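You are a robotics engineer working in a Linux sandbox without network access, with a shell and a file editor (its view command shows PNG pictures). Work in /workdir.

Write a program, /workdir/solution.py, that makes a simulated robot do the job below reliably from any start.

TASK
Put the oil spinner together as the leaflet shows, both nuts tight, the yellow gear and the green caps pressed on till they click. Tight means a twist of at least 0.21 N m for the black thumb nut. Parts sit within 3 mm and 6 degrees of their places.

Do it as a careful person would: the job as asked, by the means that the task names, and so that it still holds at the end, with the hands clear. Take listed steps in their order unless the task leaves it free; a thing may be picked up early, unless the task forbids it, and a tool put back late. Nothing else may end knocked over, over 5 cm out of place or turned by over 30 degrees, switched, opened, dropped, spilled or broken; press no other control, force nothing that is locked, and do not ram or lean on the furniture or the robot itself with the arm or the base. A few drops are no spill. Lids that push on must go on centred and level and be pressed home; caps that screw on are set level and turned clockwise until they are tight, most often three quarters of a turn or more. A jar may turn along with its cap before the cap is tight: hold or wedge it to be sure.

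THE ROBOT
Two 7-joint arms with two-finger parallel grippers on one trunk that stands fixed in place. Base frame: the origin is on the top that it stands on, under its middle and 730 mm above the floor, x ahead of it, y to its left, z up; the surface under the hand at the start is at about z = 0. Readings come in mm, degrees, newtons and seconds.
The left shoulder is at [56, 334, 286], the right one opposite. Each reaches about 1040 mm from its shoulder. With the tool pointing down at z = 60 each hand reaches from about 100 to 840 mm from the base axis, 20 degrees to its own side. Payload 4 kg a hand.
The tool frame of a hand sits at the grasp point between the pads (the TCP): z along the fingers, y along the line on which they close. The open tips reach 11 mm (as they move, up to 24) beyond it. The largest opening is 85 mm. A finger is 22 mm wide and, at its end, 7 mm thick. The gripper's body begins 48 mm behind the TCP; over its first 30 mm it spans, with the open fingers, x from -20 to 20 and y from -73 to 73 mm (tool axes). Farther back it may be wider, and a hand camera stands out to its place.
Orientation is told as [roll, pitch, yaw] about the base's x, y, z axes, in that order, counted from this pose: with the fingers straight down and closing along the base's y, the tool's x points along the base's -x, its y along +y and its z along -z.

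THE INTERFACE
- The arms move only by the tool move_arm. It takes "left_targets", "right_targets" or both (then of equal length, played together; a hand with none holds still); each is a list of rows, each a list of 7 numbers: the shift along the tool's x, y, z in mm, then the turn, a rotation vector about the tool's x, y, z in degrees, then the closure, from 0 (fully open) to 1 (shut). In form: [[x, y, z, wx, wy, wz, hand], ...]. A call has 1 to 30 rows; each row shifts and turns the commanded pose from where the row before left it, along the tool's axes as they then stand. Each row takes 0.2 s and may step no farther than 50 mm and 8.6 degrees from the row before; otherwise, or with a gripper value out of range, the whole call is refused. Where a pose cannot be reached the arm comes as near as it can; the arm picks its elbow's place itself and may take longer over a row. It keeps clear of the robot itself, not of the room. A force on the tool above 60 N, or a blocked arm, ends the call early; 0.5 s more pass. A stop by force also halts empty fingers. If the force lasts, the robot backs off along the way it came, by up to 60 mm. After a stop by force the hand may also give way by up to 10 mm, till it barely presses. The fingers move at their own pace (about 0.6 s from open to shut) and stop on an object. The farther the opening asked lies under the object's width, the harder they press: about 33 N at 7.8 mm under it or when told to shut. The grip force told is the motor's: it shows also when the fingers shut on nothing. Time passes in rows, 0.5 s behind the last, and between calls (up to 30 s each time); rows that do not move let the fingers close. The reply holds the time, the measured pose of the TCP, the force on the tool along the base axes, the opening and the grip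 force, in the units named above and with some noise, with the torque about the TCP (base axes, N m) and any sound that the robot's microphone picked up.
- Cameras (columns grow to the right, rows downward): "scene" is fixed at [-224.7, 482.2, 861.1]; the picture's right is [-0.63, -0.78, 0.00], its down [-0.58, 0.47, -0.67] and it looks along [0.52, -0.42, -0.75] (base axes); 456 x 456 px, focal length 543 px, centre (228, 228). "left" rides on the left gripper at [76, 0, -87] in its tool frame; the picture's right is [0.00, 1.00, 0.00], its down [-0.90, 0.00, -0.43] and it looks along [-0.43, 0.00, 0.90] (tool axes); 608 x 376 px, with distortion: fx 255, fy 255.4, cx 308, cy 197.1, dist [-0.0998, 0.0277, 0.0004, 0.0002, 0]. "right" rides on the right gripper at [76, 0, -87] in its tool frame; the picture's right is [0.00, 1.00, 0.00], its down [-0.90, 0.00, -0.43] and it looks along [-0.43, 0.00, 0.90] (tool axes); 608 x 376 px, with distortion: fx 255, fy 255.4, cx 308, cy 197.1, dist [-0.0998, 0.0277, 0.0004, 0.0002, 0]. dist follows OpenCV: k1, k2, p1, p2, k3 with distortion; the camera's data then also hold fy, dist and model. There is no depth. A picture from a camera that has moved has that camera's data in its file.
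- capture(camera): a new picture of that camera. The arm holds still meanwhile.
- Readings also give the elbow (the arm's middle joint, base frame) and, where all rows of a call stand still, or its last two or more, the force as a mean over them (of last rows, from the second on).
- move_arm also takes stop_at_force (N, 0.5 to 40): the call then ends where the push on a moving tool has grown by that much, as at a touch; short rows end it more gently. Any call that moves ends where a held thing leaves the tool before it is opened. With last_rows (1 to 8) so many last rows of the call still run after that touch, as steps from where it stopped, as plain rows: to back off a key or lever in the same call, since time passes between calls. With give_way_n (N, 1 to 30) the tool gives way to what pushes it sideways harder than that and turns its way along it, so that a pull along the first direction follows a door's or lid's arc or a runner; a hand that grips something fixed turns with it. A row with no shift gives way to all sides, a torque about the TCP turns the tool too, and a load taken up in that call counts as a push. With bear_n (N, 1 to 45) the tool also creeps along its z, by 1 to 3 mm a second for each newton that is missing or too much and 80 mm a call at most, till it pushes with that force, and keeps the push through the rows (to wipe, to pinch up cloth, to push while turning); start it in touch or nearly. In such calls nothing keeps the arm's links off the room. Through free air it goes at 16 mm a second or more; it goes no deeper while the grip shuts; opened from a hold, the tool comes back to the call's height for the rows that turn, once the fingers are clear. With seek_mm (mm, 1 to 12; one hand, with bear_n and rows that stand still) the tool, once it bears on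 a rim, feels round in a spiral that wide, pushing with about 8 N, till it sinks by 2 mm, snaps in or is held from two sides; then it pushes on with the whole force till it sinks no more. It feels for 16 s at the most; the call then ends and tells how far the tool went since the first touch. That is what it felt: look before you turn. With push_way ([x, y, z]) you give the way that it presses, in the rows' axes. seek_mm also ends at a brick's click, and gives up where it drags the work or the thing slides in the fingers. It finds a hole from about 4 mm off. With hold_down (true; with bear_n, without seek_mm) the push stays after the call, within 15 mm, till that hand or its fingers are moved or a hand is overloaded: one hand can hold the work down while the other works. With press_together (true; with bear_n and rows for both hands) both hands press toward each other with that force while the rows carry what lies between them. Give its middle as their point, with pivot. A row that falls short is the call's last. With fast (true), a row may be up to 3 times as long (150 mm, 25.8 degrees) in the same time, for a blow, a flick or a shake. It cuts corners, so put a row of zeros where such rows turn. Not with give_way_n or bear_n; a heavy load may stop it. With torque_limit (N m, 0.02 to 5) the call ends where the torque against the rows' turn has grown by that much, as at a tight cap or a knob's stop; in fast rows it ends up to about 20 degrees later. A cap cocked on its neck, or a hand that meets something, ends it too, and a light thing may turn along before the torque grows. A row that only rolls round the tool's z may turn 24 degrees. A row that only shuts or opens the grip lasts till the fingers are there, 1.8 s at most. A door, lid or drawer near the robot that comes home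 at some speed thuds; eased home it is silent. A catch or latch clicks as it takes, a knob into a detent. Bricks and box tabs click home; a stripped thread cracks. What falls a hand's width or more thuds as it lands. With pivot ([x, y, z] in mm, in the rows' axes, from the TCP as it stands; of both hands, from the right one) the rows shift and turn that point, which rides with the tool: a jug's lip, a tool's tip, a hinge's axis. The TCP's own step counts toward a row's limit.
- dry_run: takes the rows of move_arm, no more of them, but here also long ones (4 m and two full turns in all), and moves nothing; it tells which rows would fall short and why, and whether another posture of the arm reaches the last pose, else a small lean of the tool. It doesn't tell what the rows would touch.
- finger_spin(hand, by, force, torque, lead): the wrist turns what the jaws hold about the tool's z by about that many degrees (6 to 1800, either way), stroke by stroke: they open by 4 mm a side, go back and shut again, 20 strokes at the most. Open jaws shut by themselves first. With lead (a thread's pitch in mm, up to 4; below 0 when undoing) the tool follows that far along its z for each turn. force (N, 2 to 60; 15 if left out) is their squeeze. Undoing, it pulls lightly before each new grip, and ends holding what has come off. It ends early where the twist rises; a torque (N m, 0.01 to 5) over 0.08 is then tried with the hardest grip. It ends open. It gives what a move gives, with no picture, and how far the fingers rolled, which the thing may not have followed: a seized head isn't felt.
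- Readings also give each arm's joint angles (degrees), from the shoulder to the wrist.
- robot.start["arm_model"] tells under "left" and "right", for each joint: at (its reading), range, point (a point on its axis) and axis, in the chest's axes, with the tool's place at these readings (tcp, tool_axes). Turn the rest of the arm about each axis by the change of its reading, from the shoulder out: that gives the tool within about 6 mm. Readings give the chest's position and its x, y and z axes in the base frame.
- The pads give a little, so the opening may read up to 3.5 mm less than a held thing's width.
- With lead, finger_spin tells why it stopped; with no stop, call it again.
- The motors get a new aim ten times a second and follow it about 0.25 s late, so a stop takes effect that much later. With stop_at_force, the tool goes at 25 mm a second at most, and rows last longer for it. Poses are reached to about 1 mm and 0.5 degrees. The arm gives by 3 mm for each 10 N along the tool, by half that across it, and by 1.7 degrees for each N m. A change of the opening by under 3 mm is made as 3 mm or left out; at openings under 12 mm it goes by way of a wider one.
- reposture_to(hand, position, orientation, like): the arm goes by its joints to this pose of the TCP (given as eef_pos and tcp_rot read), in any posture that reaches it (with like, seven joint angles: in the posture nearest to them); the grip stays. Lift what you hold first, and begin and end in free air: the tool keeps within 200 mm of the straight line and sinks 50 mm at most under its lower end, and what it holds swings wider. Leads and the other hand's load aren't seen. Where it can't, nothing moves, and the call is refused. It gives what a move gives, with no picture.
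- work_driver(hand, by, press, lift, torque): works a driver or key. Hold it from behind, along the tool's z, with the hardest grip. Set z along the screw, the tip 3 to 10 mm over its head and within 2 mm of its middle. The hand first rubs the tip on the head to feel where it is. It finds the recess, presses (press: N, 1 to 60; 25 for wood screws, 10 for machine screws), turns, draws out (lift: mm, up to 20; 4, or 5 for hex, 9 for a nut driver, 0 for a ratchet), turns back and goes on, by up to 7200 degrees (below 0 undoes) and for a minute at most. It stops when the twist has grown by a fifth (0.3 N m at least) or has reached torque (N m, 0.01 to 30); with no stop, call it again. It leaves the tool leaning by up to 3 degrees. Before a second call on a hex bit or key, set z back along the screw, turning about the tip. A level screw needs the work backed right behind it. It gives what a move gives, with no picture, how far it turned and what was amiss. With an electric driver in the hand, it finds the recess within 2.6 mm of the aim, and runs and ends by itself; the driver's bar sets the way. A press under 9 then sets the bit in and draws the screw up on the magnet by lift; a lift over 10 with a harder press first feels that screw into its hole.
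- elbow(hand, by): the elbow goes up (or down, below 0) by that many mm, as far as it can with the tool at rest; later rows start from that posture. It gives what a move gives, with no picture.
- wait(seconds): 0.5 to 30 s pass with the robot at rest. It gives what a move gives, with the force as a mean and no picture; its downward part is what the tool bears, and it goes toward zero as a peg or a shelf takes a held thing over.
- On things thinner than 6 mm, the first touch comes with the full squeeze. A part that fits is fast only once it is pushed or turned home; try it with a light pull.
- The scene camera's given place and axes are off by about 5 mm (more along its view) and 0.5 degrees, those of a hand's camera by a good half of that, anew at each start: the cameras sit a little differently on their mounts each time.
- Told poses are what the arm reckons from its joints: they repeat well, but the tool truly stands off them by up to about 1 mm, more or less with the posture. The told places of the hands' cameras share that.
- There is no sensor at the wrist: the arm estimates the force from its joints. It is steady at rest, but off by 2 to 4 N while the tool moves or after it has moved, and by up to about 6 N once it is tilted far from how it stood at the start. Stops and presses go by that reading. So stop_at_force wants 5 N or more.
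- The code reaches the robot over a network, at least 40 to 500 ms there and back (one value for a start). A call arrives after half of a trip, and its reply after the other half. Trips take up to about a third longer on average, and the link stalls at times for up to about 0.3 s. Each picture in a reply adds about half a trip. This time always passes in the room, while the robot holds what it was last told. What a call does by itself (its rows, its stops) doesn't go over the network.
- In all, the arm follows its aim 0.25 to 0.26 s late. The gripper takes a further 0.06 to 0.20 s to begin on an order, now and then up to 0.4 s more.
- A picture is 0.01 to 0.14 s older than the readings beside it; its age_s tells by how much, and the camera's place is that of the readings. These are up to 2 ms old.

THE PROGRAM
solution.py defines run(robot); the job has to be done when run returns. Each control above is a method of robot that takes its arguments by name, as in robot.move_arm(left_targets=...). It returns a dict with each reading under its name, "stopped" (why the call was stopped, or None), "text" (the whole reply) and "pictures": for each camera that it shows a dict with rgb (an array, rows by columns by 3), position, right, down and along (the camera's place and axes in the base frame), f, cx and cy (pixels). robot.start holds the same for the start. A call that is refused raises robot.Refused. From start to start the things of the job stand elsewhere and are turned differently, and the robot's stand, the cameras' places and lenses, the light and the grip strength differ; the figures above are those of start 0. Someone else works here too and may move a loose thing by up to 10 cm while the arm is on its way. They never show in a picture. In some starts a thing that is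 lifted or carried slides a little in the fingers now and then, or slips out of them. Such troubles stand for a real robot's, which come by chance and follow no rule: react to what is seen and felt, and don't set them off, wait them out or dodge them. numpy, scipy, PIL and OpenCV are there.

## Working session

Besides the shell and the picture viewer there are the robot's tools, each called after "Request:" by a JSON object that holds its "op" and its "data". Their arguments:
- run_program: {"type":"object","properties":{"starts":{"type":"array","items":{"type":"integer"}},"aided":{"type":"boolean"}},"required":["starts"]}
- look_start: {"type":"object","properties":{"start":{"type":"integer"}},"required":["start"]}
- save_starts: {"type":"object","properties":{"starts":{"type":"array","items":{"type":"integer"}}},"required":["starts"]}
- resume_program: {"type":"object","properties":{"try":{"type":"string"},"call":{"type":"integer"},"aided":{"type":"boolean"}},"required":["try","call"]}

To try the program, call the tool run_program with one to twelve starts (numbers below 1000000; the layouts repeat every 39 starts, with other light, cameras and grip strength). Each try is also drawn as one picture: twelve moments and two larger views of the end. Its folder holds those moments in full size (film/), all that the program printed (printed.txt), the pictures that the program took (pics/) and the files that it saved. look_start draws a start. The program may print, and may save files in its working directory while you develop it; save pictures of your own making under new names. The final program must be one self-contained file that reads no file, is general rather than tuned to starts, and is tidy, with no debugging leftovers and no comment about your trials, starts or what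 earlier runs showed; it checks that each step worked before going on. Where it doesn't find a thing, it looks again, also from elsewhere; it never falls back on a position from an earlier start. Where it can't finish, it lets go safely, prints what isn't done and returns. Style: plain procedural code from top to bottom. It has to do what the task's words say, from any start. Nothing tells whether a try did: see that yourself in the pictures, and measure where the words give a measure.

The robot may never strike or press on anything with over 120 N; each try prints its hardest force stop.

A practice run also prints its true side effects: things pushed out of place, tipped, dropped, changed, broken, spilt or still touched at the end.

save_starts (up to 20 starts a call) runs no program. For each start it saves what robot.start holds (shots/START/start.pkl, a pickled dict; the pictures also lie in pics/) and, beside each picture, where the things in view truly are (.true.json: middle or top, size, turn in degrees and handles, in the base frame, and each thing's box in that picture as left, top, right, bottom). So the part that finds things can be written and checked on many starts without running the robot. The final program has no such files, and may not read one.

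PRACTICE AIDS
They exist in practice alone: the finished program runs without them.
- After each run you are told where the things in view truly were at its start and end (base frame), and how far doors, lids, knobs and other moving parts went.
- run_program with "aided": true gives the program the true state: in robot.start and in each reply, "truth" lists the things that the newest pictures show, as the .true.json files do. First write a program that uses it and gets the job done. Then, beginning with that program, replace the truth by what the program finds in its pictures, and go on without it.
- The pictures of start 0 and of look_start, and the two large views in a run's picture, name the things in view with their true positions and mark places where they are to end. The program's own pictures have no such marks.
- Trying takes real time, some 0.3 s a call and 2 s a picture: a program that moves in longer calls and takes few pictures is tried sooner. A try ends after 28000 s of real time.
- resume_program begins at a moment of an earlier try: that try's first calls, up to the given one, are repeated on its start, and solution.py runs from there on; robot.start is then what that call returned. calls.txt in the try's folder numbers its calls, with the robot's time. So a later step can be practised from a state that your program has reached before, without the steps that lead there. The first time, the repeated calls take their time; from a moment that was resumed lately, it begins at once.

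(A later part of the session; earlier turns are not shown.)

```bash
cd /workdir && ls && wc -l src/*.py && cat src/p0* src/p1*
```

```text
__pycache__
ana.py
cam.py
col.py
d_common.py
dbg.py
det.py
dist.py
ed.py
mk.sh
mont.py
off.py
pics
runs
shots
sim.py
simall.sh
solution.py
src
src_old1
start0
t1.py
t2.py
t3.py
t4.py
tab.py
tab2.py
tab3.py
truth.py
tune.py
v
vw.py
x1.py
x2.py
x3.py
x_lib.py
  136 src/p0_head.py
  394 src/p1_arm.py
  246 src/p2_see.py
  242 src/p3_find.py
  128 src/p4_plan.py
  347 src/p5_hand.py
  131 src/p6_run.py
 1624 total
"""Puts the oil spinner together as its leaflet shows.

Lengths are in mm, angles in degrees, forces in N. A pose is a 4 x 4 matrix in the base frame.
A part's own frame has its origin in the middle of its underside.
"""
from functools import lru_cache
from itertools import product

import cv2
import numpy as np
from scipy.linalg import block_diag
from scipy.spatial.transform import Rotation

HANDS = ("left", "right")
UP = np.array([0.0, 0.0, 1.0])
TOOL_DOWN = np.diag([-1.0, 1.0, -1.0])

state = {}    # the robot, its last reading, and what is known of its arms and cameras
things = []   # the parts found so far: kind, pose, and the step that has put them on


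class Trouble(Exception):
    """A step did not work as planned."""


# ---------------------------------------------------------------- the parts' shapes

def cylinder(r, z0, z1, x=0.0, bore=0.0, bevel=0.0, edges="top foot side"):
    return dict(r=r, z0=z0, z1=z1, x=x, bore=bore, bevel=bevel, edges=edges.split())


def block(length, width, z0, z1, bevel=0.0):
    return dict(half=(length / 2, width / 2), z0=z0, z1=z1, x=0.0, bevel=bevel, edges=["top"])


def hole(r, z, x=0.0):
    return dict(r=r, z0=z, z1=z, x=x, bore=0.0, bevel=0.0, edges=["hole"])


POST_X, SPINDLE_X, WHITE_X, CRANK_X, HANDLE_X = 121.0, -29.0, 1.0, 51.0, 22.5

SHAPES = {
    "base": [block(277.5, 109.6, 0, 14, bevel=3.0),
             cylinder(9.9, 14, 122, -POST_X, edges="side"), cylinder(9.9, 14, 122, POST_X, edges="side"),
             cylinder(3.9, 122, 154, -POST_X, edges="side"), cylinder(3.9, 122, 154, POST_X, edges="side"),
             cylinder(10, 14, 40, SPINDLE_X, edges="side"), cylinder(3.9, 40, 68, SPINDLE_X, edges="side")],
    "pad": [cylinder(27.9, 0, 10, edges="top"), hole(10.8, 10)],
    "tub": [cylinder(70.5, 0, 74, bore=68.2, bevel=1.0, edges="top bore"), cylinder(68, 0, 3, edges="")],
    "bush": [cylinder(10.7, 0, 10, edges="top side"), hole(4.6, 10)],
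    "basket": [cylinder(55.5, 0, 46, bore=53, bevel=1.0, edges="top"), cylinder(54, 0, 3, edges=""),
               cylinder(8, 3, 40, edges=""), cylinder(4, 40, 100, edges="")],
    "lid": [cylinder(72, 0, 9.5, edges="top"), cylinder(15.8, 5, 26, edges="top side")],
    "bridge": [block(274, 32, 0, 12), hole(4.6, 12, -POST_X), hole(4.6, 12, POST_X), hole(4.6, 12, SPINDLE_X),
               cylinder(3.9, 12, 38, WHITE_X, edges="side"), cylinder(3.9, 12, 38, CRANK_X, edges="side")],
    "nut": [cylinder(13.8, 6, 16, edges="top"), cylinder(10, 0, 6, edges=""), hole(4.0, 16)],
    "yellow": [cylinder(12.4, 0, 11.5, edges="top"), cylinder(9, 11.5, 23, bevel=3.7, edges="top side")],
    "white": [cylinder(18.8, 0, 12, edges="top"), hole(4.2, 12)],
    "crank": [cylinder(32.4, 0, 12, edges="top"), hole(4.1, 12), cylinder(6.8, 12, 46, HANDLE_X, bevel=2.8)],
    "cap": [cylinder(8, 0, 18, bevel=4.0)],
}
COUNT = {kind: 2 if kind in ("nut", "cap") else 1 for kind in SHAPES}
TURNED = ("base", "bridge", "crank")    # parts that are not round
NAMES = dict(base="base", pad="red pad", tub="steel tub", bush="brass bush", basket="sieve basket", lid="lid",
             bridge="gear bridge", nut="thumb nut", yellow="yellow gear", white="white gear", crank="crank wheel",
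             cap="green cap")

# The leaflet's steps: the part, what carries it and where along that, the height of its underside
# when it is home, and the height of the peg that it goes over.
STEPS = [dict(zip(("kind", "on", "x", "seat", "top"), row)) for row in (
    ("pad", "base", SPINDLE_X, 14, 68), ("tub", "base", SPINDLE_X, 24, 68), ("bush", "base", SPINDLE_X, 40, 68),
    ("basket", "base", SPINDLE_X, 50, 68), ("lid", "base", SPINDLE_X, 92, 150), ("bridge", "base", 0.0, 122, 154),
    ("nut", "base", -POST_X, 134, 154), ("nut", "base", POST_X, 134, 154), ("yellow", "bridge", SPINDLE_X, 135, 150),
    ("white", "bridge", WHITE_X, 134, 160), ("crank", "bridge", CRANK_X, 134, 160),
    ("cap", "bridge", WHITE_X, 147, 160), ("cap", "bridge", CRANK_X, 147, 160))]
NUT_PITCH, NUT_TWIST = 1.5, 0.38
PRESSED, PRESS = ("yellow", "cap"), 33.0


def the(kind):
    return next(thing for thing in things if thing["kind"] == kind)


def carrier(step):
    """The part whose peg a step uses; the base stands in for the bridge until that is on."""
    return the(step["on"]) if the(step["on"])["step"] else the("base")


def seat_pose(step):
    pose = carrier(step)["pose"]
    return level_pose(*carry(pose, [step["x"], 0, 0])[:2], step["seat"], yaw_of(pose))


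# ---------------------------------------------------------------- poses

def make_pose(position, rotation=np.eye(3)):
    pose = np.eye(4)
    pose[:3, :3], pose[:3, 3] = rotation, position
    return pose


def turn(axis, angle):
    return Rotation.from_euler(axis, angle, degrees=True).as_matrix()


def level_pose(x, y, z=0.0, yaw=0.0):
    return make_pose([x, y, z], turn("z", yaw))


def tool_axes(yaw, tilt=0.0):
    """The tool pointing down, turned by yaw, then leant by tilt about the line on which it closes."""
    return turn("z", yaw) @ TOOL_DOWN @ turn("y", tilt)


def yaw_of(pose):
    return float(np.degrees(np.arctan2(-pose[0, 1], pose[1, 1])))


def wrap(angle):
    return (angle + 180.0) % 360.0 - 180.0


def shifted(pose, x=0.0, y=0.0, z=0.0):
    return level_pose(x, y, z) @ pose


def carry(pose, points):
    return np.asarray(points) @ pose[:3, :3].T + pose[:3, 3]


def unit(vectors):
    return vectors / (np.linalg.norm(vectors, axis=-1, keepdims=True) + 1e-12)


def apart(a, b):
    """The distance between two poses, seen from above."""
    return float(np.linalg.norm(a[:2, 3] - b[:2, 3]))


# ---------------------------------------------------------------- the arms and what is in their way

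CELL, MAP_LOW, MAP_SIZE = 2.0, np.array([-300.0, -900.0]), (620, 1150)
WALL = 900.0
MAST = [((0, 0, 0), (0, 0, 95), 62), ((-95, 0, 115), (40, 0, 115), 40),
        ((-11, 2, 126), (-54, 212, 610), 22), ((-54, 212, 610), (-54, 212, 790), 50)]
PARKED = [0.0, 0.0, 0.0, 30.0, 0.0, 62.0]


def read_arms():
    """Takes the shoulders, link lengths and joint senses from the robot's own model."""
    start = state["robot"].start
    for hand in HANDS:
        model = start["arm_model"][hand]
        point = np.array(model["point"] + [model["tcp"]]) + start["chest position"]
        state[hand] = dict(
            shoulder=np.array([point[0, 0], point[0, 1], point[1, 2]]),
            links=[np.linalg.norm(point[b] - point[a]) for a, b in ((1, 3), (3, 5), (5, 7))],
            sense=np.sign(model["axis"][0][2]), opening=85.0, parked=False, mount=np.zeros(6), calibrated=False)


def other(hand):
    return HANDS[1 - HANDS.index(hand)]


def tool(hand):
    reading = state["reading"]
    return make_pose(reading[hand + "_eef_pos"], turn("xyz", reading[hand + "_tcp_rot"]) @ TOOL_DOWN)


def opening(hand):
    return state["reading"][hand + "_opening"]


def wrist_roll(hand):
    """The tool's yaw from the arm's swing as the last joint tells it: 180 in the middle of its range."""
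    return 180 + state[hand]["sense"] * state["reading"][hand + "_joint angles"][6]


def finger_reach(width):
    """How far the finger tips reach beyond the TCP at an opening."""
    return 57.15 * np.cos(np.arcsin(width / 114.3 - 0.084)) - 32.0


def hand_blocks(width):
    """The hand as boxes (low corner, high corner) in the tool frame."""
    half, tip = width / 2, finger_reach(width)
    boxes = [((-20, -42, -100), (20, 42, -46)), ((-40, -40, -200), (40, 40, -96)), ((-56, -20, -120), (-38, 20, -80)),
             ((40, -15, -120), (96, 15, -79)), ((36, -47, -170), (78, 47, -133))]
    for x, y0, y1, z0, z1 in ((11, half, half + 7.5, tip - 6, tip), (11, half, half + 14, tip - 40, tip - 6),
                              (19, half, half + 33, tip - 60, tip - 39),
                              (19, half, min(half + 46, 75), tip - 76, tip - 60),
                              (19, half, max(half + 33, 65), tip - 100, tip - 76)):
        boxes += [((-x, y0, z0), (x, y1, z1)), ((-x, -y1, z0), (x, -y0, z1))]
    return np.array(boxes, float)


def box_points(low, high, step=7.0):
    axes = [np.linspace(a, b, int(np.ceil((b - a) / step)) + 1) for a, b in zip(low, high)]
    points = np.stack(np.meshgrid(*axes), -1).reshape(-1, 3)
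    return points[((points == low) | (points == high)).any(1)]


@lru_cache(None)
def hand_points(width):
    return np.vstack([box_points(low, high, 7.0 if high[2] > -90 else 12.0) for low, high in hand_blocks(width)])


@lru_cache(None)
def part_points(kind):
    """Points on a part's underside and top."""
    points = []
    for solid in SHAPES[kind]:
        x, y = solid.get("half") or (solid["r"], solid["r"])
        grid = box_points((-x, -y, 0), (x, y, 0), 6.0)
        if "r" in solid:
            grid *= np.minimum(1, solid["r"] / (np.linalg.norm(grid, axis=1, keepdims=True) + 1e-9))
        points += [grid + [solid["x"], 0, solid["z0"]], grid + [solid["x"], 0, solid["z1"]]]
    return np.vstack(points)


def cells(points):
    index = np.round((np.asarray(points)[..., :2] - MAP_LOW) / CELL).astype(int)
    return np.clip(index[..., 0], 0, MAP_SIZE[0] - 1), np.clip(index[..., 1], 0, MAP_SIZE[1] - 1)


def disc(radius):
    n = int(round(radius / CELL))
    return cv2.getStructuringElement(cv2.MORPH_ELLIPSE, (2 * n + 1, 2 * n + 1))


def draw_part(heights, kind, pose):
    """Raises a height map to a part's solids."""
    around = np.radians(np.arange(0, 360, 10))
    ring = np.stack([np.cos(around), np.sin(around), 0 * around], 1)
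    for solid in SHAPES[kind]:
        if "half" in solid:
            outline = np.array([[1, 1, 0], [1, -1, 0], [-1, -1, 0], [-1, 1, 0]]) * [*solid["half"], 0]
        else:
            outline = ring * solid["r"]
        points = carry(pose, np.vstack([outline + [solid["x"], 0, z] for z in (solid["z0"], solid["z1"])]))
        corners = cv2.convexHull(np.stack(cells(points)[::-1], 1).astype(np.int32))
        mask = np.zeros(MAP_SIZE, np.uint8)
        if solid.get("bore") and pose[2, 2] > 0.99:
            cv2.polylines(mask, [corners], True, 1, 2)
        else:
            cv2.fillConvexPoly(mask, corners, 1)
        np.maximum(heights, points[:, 2].max(), out=heights, where=mask > 0)


def height_map(without=None, planned=0):
    """How high things stand over each cell of the table, with so many steps taken as done."""
    heights = state["clutter"].copy()
    for thing in things:
        if thing is not without:
            draw_part(heights, thing["kind"], thing["pose"])
    for step in STEPS[:planned]:
        draw_part(heights, step["kind"], seat_pose(step))
    return heights


def postures(hand, poses):
    """Joint angles, elbows and wrists for tool poses, with the elbow straight above the arm's line."""
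    arm = state[hand]
    upper, fore, last = arm["links"]
    wrist = poses[:, :3, 3] - last * poses[:, :3, 2]
    offset = wrist - arm["shoulder"]
    span = np.linalg.norm(offset, axis=1)
    swing = np.arctan2(offset[:, 1], offset[:, 0])
    bend = np.pi - np.arccos(np.clip((upper ** 2 + fore ** 2 - span ** 2) / (2 * upper * fore), -1, 1))
    lean = np.arccos(offset[:, 2] / span) - np.arccos(
        np.clip((upper ** 2 + span ** 2 - fore ** 2) / (2 * upper * span), -1, 1))
    forearm = Rotation.from_euler("ZY", np.stack([swing, lean + bend], 1)).as_matrix()
    rest = forearm.transpose(0, 2, 1) @ poses[:, :3, :3] @ np.diag([-1.0, -1.0, 1.0])
    twist = np.arctan(rest[:, 1, 2] / (rest[:, 0, 2] + 1e-9)) * (np.hypot(rest[:, 0, 2], rest[:, 1, 2]) > 0.03)
    rest = Rotation.from_euler("Z", -twist[:, None]).as_matrix() @ rest
    nod, roll = np.arctan2(rest[:, 0, 2], rest[:, 2, 2]), np.arctan2(rest[:, 1, 0], rest[:, 1, 1])
    sense = arm["sense"]
    joints = np.degrees(np.stack([sense * swing, lean, 0 * lean, bend, -sense * twist, nod, -sense * roll], 1))
    elbow = arm["shoulder"] + upper * np.stack(
        [np.sin(lean) * np.cos(swing), np.sin(lean) * np.sin(swing), np.cos(lean)], 1)
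    return joints, elbow, wrist


def gap_to_line(points, a, b):
    a, b = np.asarray(a, float), np.asarray(b, float)
    along = np.clip((points - a) @ (b - a) / ((b - a) @ (b - a)), 0, 1)
    return np.linalg.norm(points - a - along[..., None] * (b - a), axis=-1)


def reachable(hand, poses, points, slack=0.0):
    """Which tool poses the arm can take, with its links and the given tool points clear of the robot."""
    poses = np.asarray(poses)
    joints, elbow, wrist = postures(hand, poses)
    low = np.array([-150, -14, -1, 12, -50, -110, -162]) - slack * np.array([5, 6, 0, 3, 45, 4, 20])
    high = np.array([150, 110, 1, 142.5, 50, 110, 162]) + slack * np.array([5, 5, 0, 1.5, 45, 4, 20])
    good = ((joints >= low) & (joints <= high)).all(1)
    shoulder, far = state[hand]["shoulder"], state[other(hand)]["shoulder"]
    share = np.linspace(0, 1, 9)[:, None, None]
    links = np.concatenate([shoulder + share * (elbow - shoulder), elbow + share * (wrist - elbow),
                            wrist + 0.45 * share * (poses[:, :3, 3] - wrist)])
    held = points[::5] @ poses[:, :3, :3].transpose(0, 2, 1) + poses[:, None, :3, 3]
    margin = 14 - 6 * slack
    for a, b, radius in MAST + [(far * [1, 1, 0], far + 440 * UP, 52)]:
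        good &= gap_to_line(links, a, b).min(0) > radius + 46 + margin
        good &= gap_to_line(held, a, b).min(1) > radius + margin
    return good & (gap_to_line(held, shoulder * [1, 1, 0], shoulder).min(1) > 50 + margin)


def headroom(poses, points, heights):
    """For each pose, the least height of the tool points over a height map."""
    placed = points @ poses[:, :3, :3].transpose(0, 2, 1) + poses[:, None, :3, 3]
    return (placed[..., 2] - heights[cells(placed)]).min(1)


def margins(heights):
    """A height map widened by several margins, each with the price of coming that near; the narrowest is last."""
    return [(cv2.dilate(heights, disc(margin)), price) for margin, price in ((22, 1), (12, 2), (6, 5), (2, np.inf))]


def crowding(poses, points, room):
    """A cost for each pose: 0 with room all round, rising as things come near the points, infinite in touch."""
    cost, near = np.zeros(len(poses)), np.arange(len(poses))
    for heights, price in room:
        near = near[headroom(poses[near], points, heights) < 0.2]
        cost[near] += price
    return cost


def round_shoulder(hand, pose):
    """A tool pose as the wrist's radius, swing and rise from the shoulder, and the tool's yaw from the swing and tilt."""
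    offset = pose[:3, 3] - state[hand]["links"][2] * pose[:3, 2] - state[hand]["shoulder"]
    swing = np.degrees(np.arctan2(offset[1], offset[0]))
    tilt = np.degrees(np.arctan2(pose[2, 0], -pose[2, 2]))
    return np.array([np.hypot(*offset[:2]), swing, offset[2], (yaw_of(pose) - swing) % 360, tilt])


def plan_route(hand, start, goal, points, heights, rolled=180.0):
    """Tool poses from start to goal: up, round the shoulder just over what stands there, and down."""
    arm = state[hand]
    upper, fore, last = arm["links"]
    a, b = round_shoulder(hand, start), round_shoulder(hand, goal)
    a[3] = rolled + wrap(a[3] - rolled)
    length = np.hypot(b[0] - a[0], np.radians(b[1] - a[1]) * max(a[0], b[0]))
    count = int(max(length / 12, abs(b[3] - a[3] + b[1] - a[1]) / 4, abs(b[4] - a[4]) / 2, 2)) + 2
    share = np.linspace(0, 1, count)
    radius, swing, rise, yaw, tilt = (a + share[:, None] * (b - a)).T
    if state["held"]:
        rise[1:-1] = rise.min()
    poses = np.array([make_pose([0, 0, 0], tool_axes(y + s, t)) for y, s, t in zip(yaw, swing, tilt)])
    outward = np.stack([np.cos(np.radians(swing)), np.sin(np.radians(swing)), 0 * swing], 1)
    ramp = 14 * np.maximum(0, abs(np.arange(count)[:, None] - np.arange(count)) - 2)
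    wide = np.maximum(heights, cv2.dilate(heights * (heights < WALL), disc(14)))
    best = None
    for bulge in (0, -90, 90, -200, 200, -330):
        up, lack = rise, np.zeros(count)
        for _ in range(5):
            up = np.minimum((up + lack - ramp).max(1), 420)
            far = np.sqrt((upper + fore - 5) ** 2 - up ** 2)
            out = np.clip(radius + bulge * np.minimum(1, 4 * np.minimum(share, 1 - share)), 150 + 0.27 * up, far)
            up = np.maximum(up, np.sqrt(np.maximum(256 ** 2 - out ** 2, 0)))
            poses[:, :3, 3] = arm["shoulder"] + last * poses[:, :3, 2] + out[:, None] * outward + up[:, None] * UP
            lack = np.maximum(0, 16 - headroom(poses, points, wide))
            if lack.max() < 3:
                break
        cost = up.mean() + 0.15 * abs(bulge)
        if lack.max() < 3 and (best is None or cost < best[0]) and reachable(hand, poses, points, 1.0).all():
            best = cost, list(poses.copy())
        if best and best[0] < rise.mean() + 25:
            break
    if best is None:
        return None
    first, final = (shifted(end, z=max(0, near[2, 3] - end[2, 3]) * (1.0 if apart(end, near) < 3 else 0.5))
                    for end, near in ((start, best[1][0]), (goal, best[1][-1])))
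    return [first] + best[1] + [final, goal]


def ready_pose(hand, yaw, tilt=0.0):
    """High over the table in front of the shoulder, a little toward the robot's middle."""
    x, y, _ = state[hand]["shoulder"]
    return make_pose([x + 310, 0.85 * y, 320], tool_axes(yaw - np.sign(y) * 9, tilt))


def ready_for(hand, pose):
    """The ready pose with the wrist rolled and bent about as it is at another pose."""
    yaw, tilt = round_shoulder(hand, pose)[3:]
    return ready_pose(hand, np.clip(yaw, 40, 320), np.clip(tilt, -15, 15))


def gets_to(hand, pose, points, heights):
    return plan_route(hand, ready_for(hand, pose), pose, points, heights) is not None


def command(name, **arguments):
    """Calls the robot and keeps its reading."""
    try:
        reply = getattr(state["robot"], name)(**arguments)
    except state["robot"].Refused as refusal:
        raise Trouble(f"{name} was refused: {refusal}")
    if "left_eef_pos" in reply:
        state["reading"] = reply
    state["heard"] += "".join(line for line in reply["text"].splitlines() if line.startswith("heard"))
    return reply


def send_rows(hand, rows, **options):
    closure = float(np.clip(1 - state[hand]["opening"] / 85.0, 0, 1))
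    for first in range(0, len(rows), 30):
        targets = [[*map(float, row), closure] for row in rows[first:first + 30]]
        reply = command("move_arm", **{hand + "_targets": targets}, **options)
        if reply["stopped"] or "out of reach" in reply["text"]:
            break
    return reply


def rows_through(start, poses, step):
    """Rows that lead through the poses; short stretches that run on straight are joined."""
    def between(a, b):
        relative = np.linalg.inv(a) @ b
        return relative[:3, 3], Rotation.from_matrix(relative[:3, :3]).as_rotvec(degrees=True)

    rows, here, index = [], start, 0
    while index < len(poses):
        while index + 1 < len(poses):
            shift, spin = between(here, poses[index + 1])
            bend = gap_to_line(poses[index][:3, 3], here[:3, 3] + 1e-6, poses[index + 1][:3, 3])
            if np.linalg.norm(shift) > step or np.linalg.norm(spin) > 8.4 or bend > 1.5:
                break
            index += 1
        shift, spin = between(here, poses[index])
        parts = int(np.ceil(max(np.linalg.norm(shift) / step, np.linalg.norm(spin) / 8.4, 1)))
        for part in range(parts):
            rows.append([*Rotation.from_rotvec(-spin * part / parts, degrees=True).apply(shift / parts), *spin / parts])
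        here, index = poses[index], index + 1
    return rows


def raise_elbow(hand):
    """The arm swings its elbow out as the tool turns; this brings it back over the arm's line."""
    _, elbow, _ = postures(hand, tool(hand)[None])
    if np.linalg.norm(elbow[0] - state["reading"][hand + "_elbow"]) > 45:
        command("elbow", hand=hand, by=150)


def arrived(hand, pose):
    error = np.linalg.inv(tool(hand)) @ pose
    return np.linalg.norm(error[:3, 3]) < 5 and np.trace(error[:3, :3]) > 2.997


def follow(hand, poses, step=40.0):
    """Moves through free air, and checks that the tool has arrived."""
    while poses:
        turned = np.cumsum([abs(wrap(yaw_of(b) - yaw_of(a))) for a, b in zip([tool(hand)] + poses, poses)])
        count = max(1, int((turned < 90).sum()))
        stretch, poses = poses[:count], poses[count:]
        reply = send_rows(hand, rows_through(tool(hand), stretch, step))
        if not reply["stopped"] and "out of reach" not in reply["text"] and not arrived(hand, stretch[-1]):
            reply = send_rows(hand, rows_through(tool(hand), stretch[-1:], step))
        if reply["stopped"] or not arrived(hand, stretch[-1]):
            raise Trouble(f"the {hand} hand did not arrive ({reply['stopped'] or 'out of reach'})")
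        if turned[count - 1] > 10:
            raise_elbow(hand)


def settle(hand, goal):
    """Corrects what is left over on the way to a pose; small errors only by half, as the joints stick."""
    for _ in range(4):
        here = tool(hand)
        error = goal[:3, 3] - here[:3, 3]
        spin = Rotation.from_matrix(goal[:3, :3] @ here[:3, :3].T).magnitude()
        if np.hypot(*error[:2]) < 0.4 and abs(error[2]) < 0.8 and spin < np.radians(0.15):
            break
        follow(hand, [make_pose(here[:3, 3] + error * (1.0 if np.linalg.norm(error) > 1.6 else 0.5), goal[:3, :3])])


def set_fingers(hand, width):
    state[hand]["opening"] = float(np.clip(width, 0, 85))
    send_rows(hand, [[0] * 6])


def reposture(hand, pose, joints):
    angles = Rotation.from_matrix(pose[:3, :3] @ TOOL_DOWN).as_euler("xyz", degrees=True)
    reply = command("reposture_to", hand=hand, position=pose[:3, 3].tolist(), orientation=angles.tolist(),
                    like=[float(angle) for angle in joints])
    if reply["stopped"]:
        raise Trouble(f"the {hand} arm was stopped: {reply['stopped']}")


def park(hand):
    """Stands the arm upright, out of the other arm's way."""
    arm = state[hand]
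    if arm["parked"]:
        return
    travel(hand, ready_pose(hand, np.clip(wrist_roll(hand), 40, 320)))
    roll = float(np.clip(state["reading"][hand + "_joint angles"][6], -150, 150))
    pose = make_pose(arm["shoulder"])
    for angle, length in zip(PARKED[1::2], arm["links"]):
        pose = pose @ make_pose([0, 0, 0], turn("y", angle)) @ make_pose([0, 0, length])
    reposture(hand, pose @ make_pose([0, 0, 0], turn("z", 180 - arm["sense"] * roll)), PARKED + [roll])
    arm["parked"] = True


def wake(hand, yaw=180.0):
    """Makes this arm the one that works; the other one is parked."""
    park(other(hand))
    if state[hand]["parked"]:
        pose = ready_pose(hand, np.clip(yaw, 40, 320))
        reposture(hand, pose, postures(hand, pose[None])[0][0])
        state[hand]["parked"] = False


def load_points(hand):
    """The hand's points together with those of the part that it holds."""
    points = hand_points(round(max(opening(hand), state[hand]["opening"])))
    if state["held"]:
        points = np.vstack([points, carry(state["held"]["in_hand"], part_points(state["held"]["kind"]))])
    return points


def travel(hand, goal):
    """Takes the hand, with what it holds, to a pose over all that stands between; if need be by its ready place."""
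    if state[hand]["parked"]:
        wake(hand, round_shoulder(hand, goal)[3])
    points, heights, start, rolled = load_points(hand), height_map(state["held"]), tool(hand), wrist_roll(hand)
    legs = [plan_route(hand, start, goal, points, heights, rolled)]
    if not all(legs):
        stops = [start, ready_pose(hand, np.clip(rolled, 40, 320), round_shoulder(hand, start)[4] / 2),
                 ready_for(hand, goal), goal]
        legs = [plan_route(hand, a, b, points, heights, rolled if a is start else 180) for a, b in zip(stops, stops[1:])]
    if not all(legs):
        raise Trouble(f"the {hand} hand has no way to {np.round(goal[:3, 3])}")
    follow(hand, sum(legs, []), 30.0 if state["held"] else 45.0)
```

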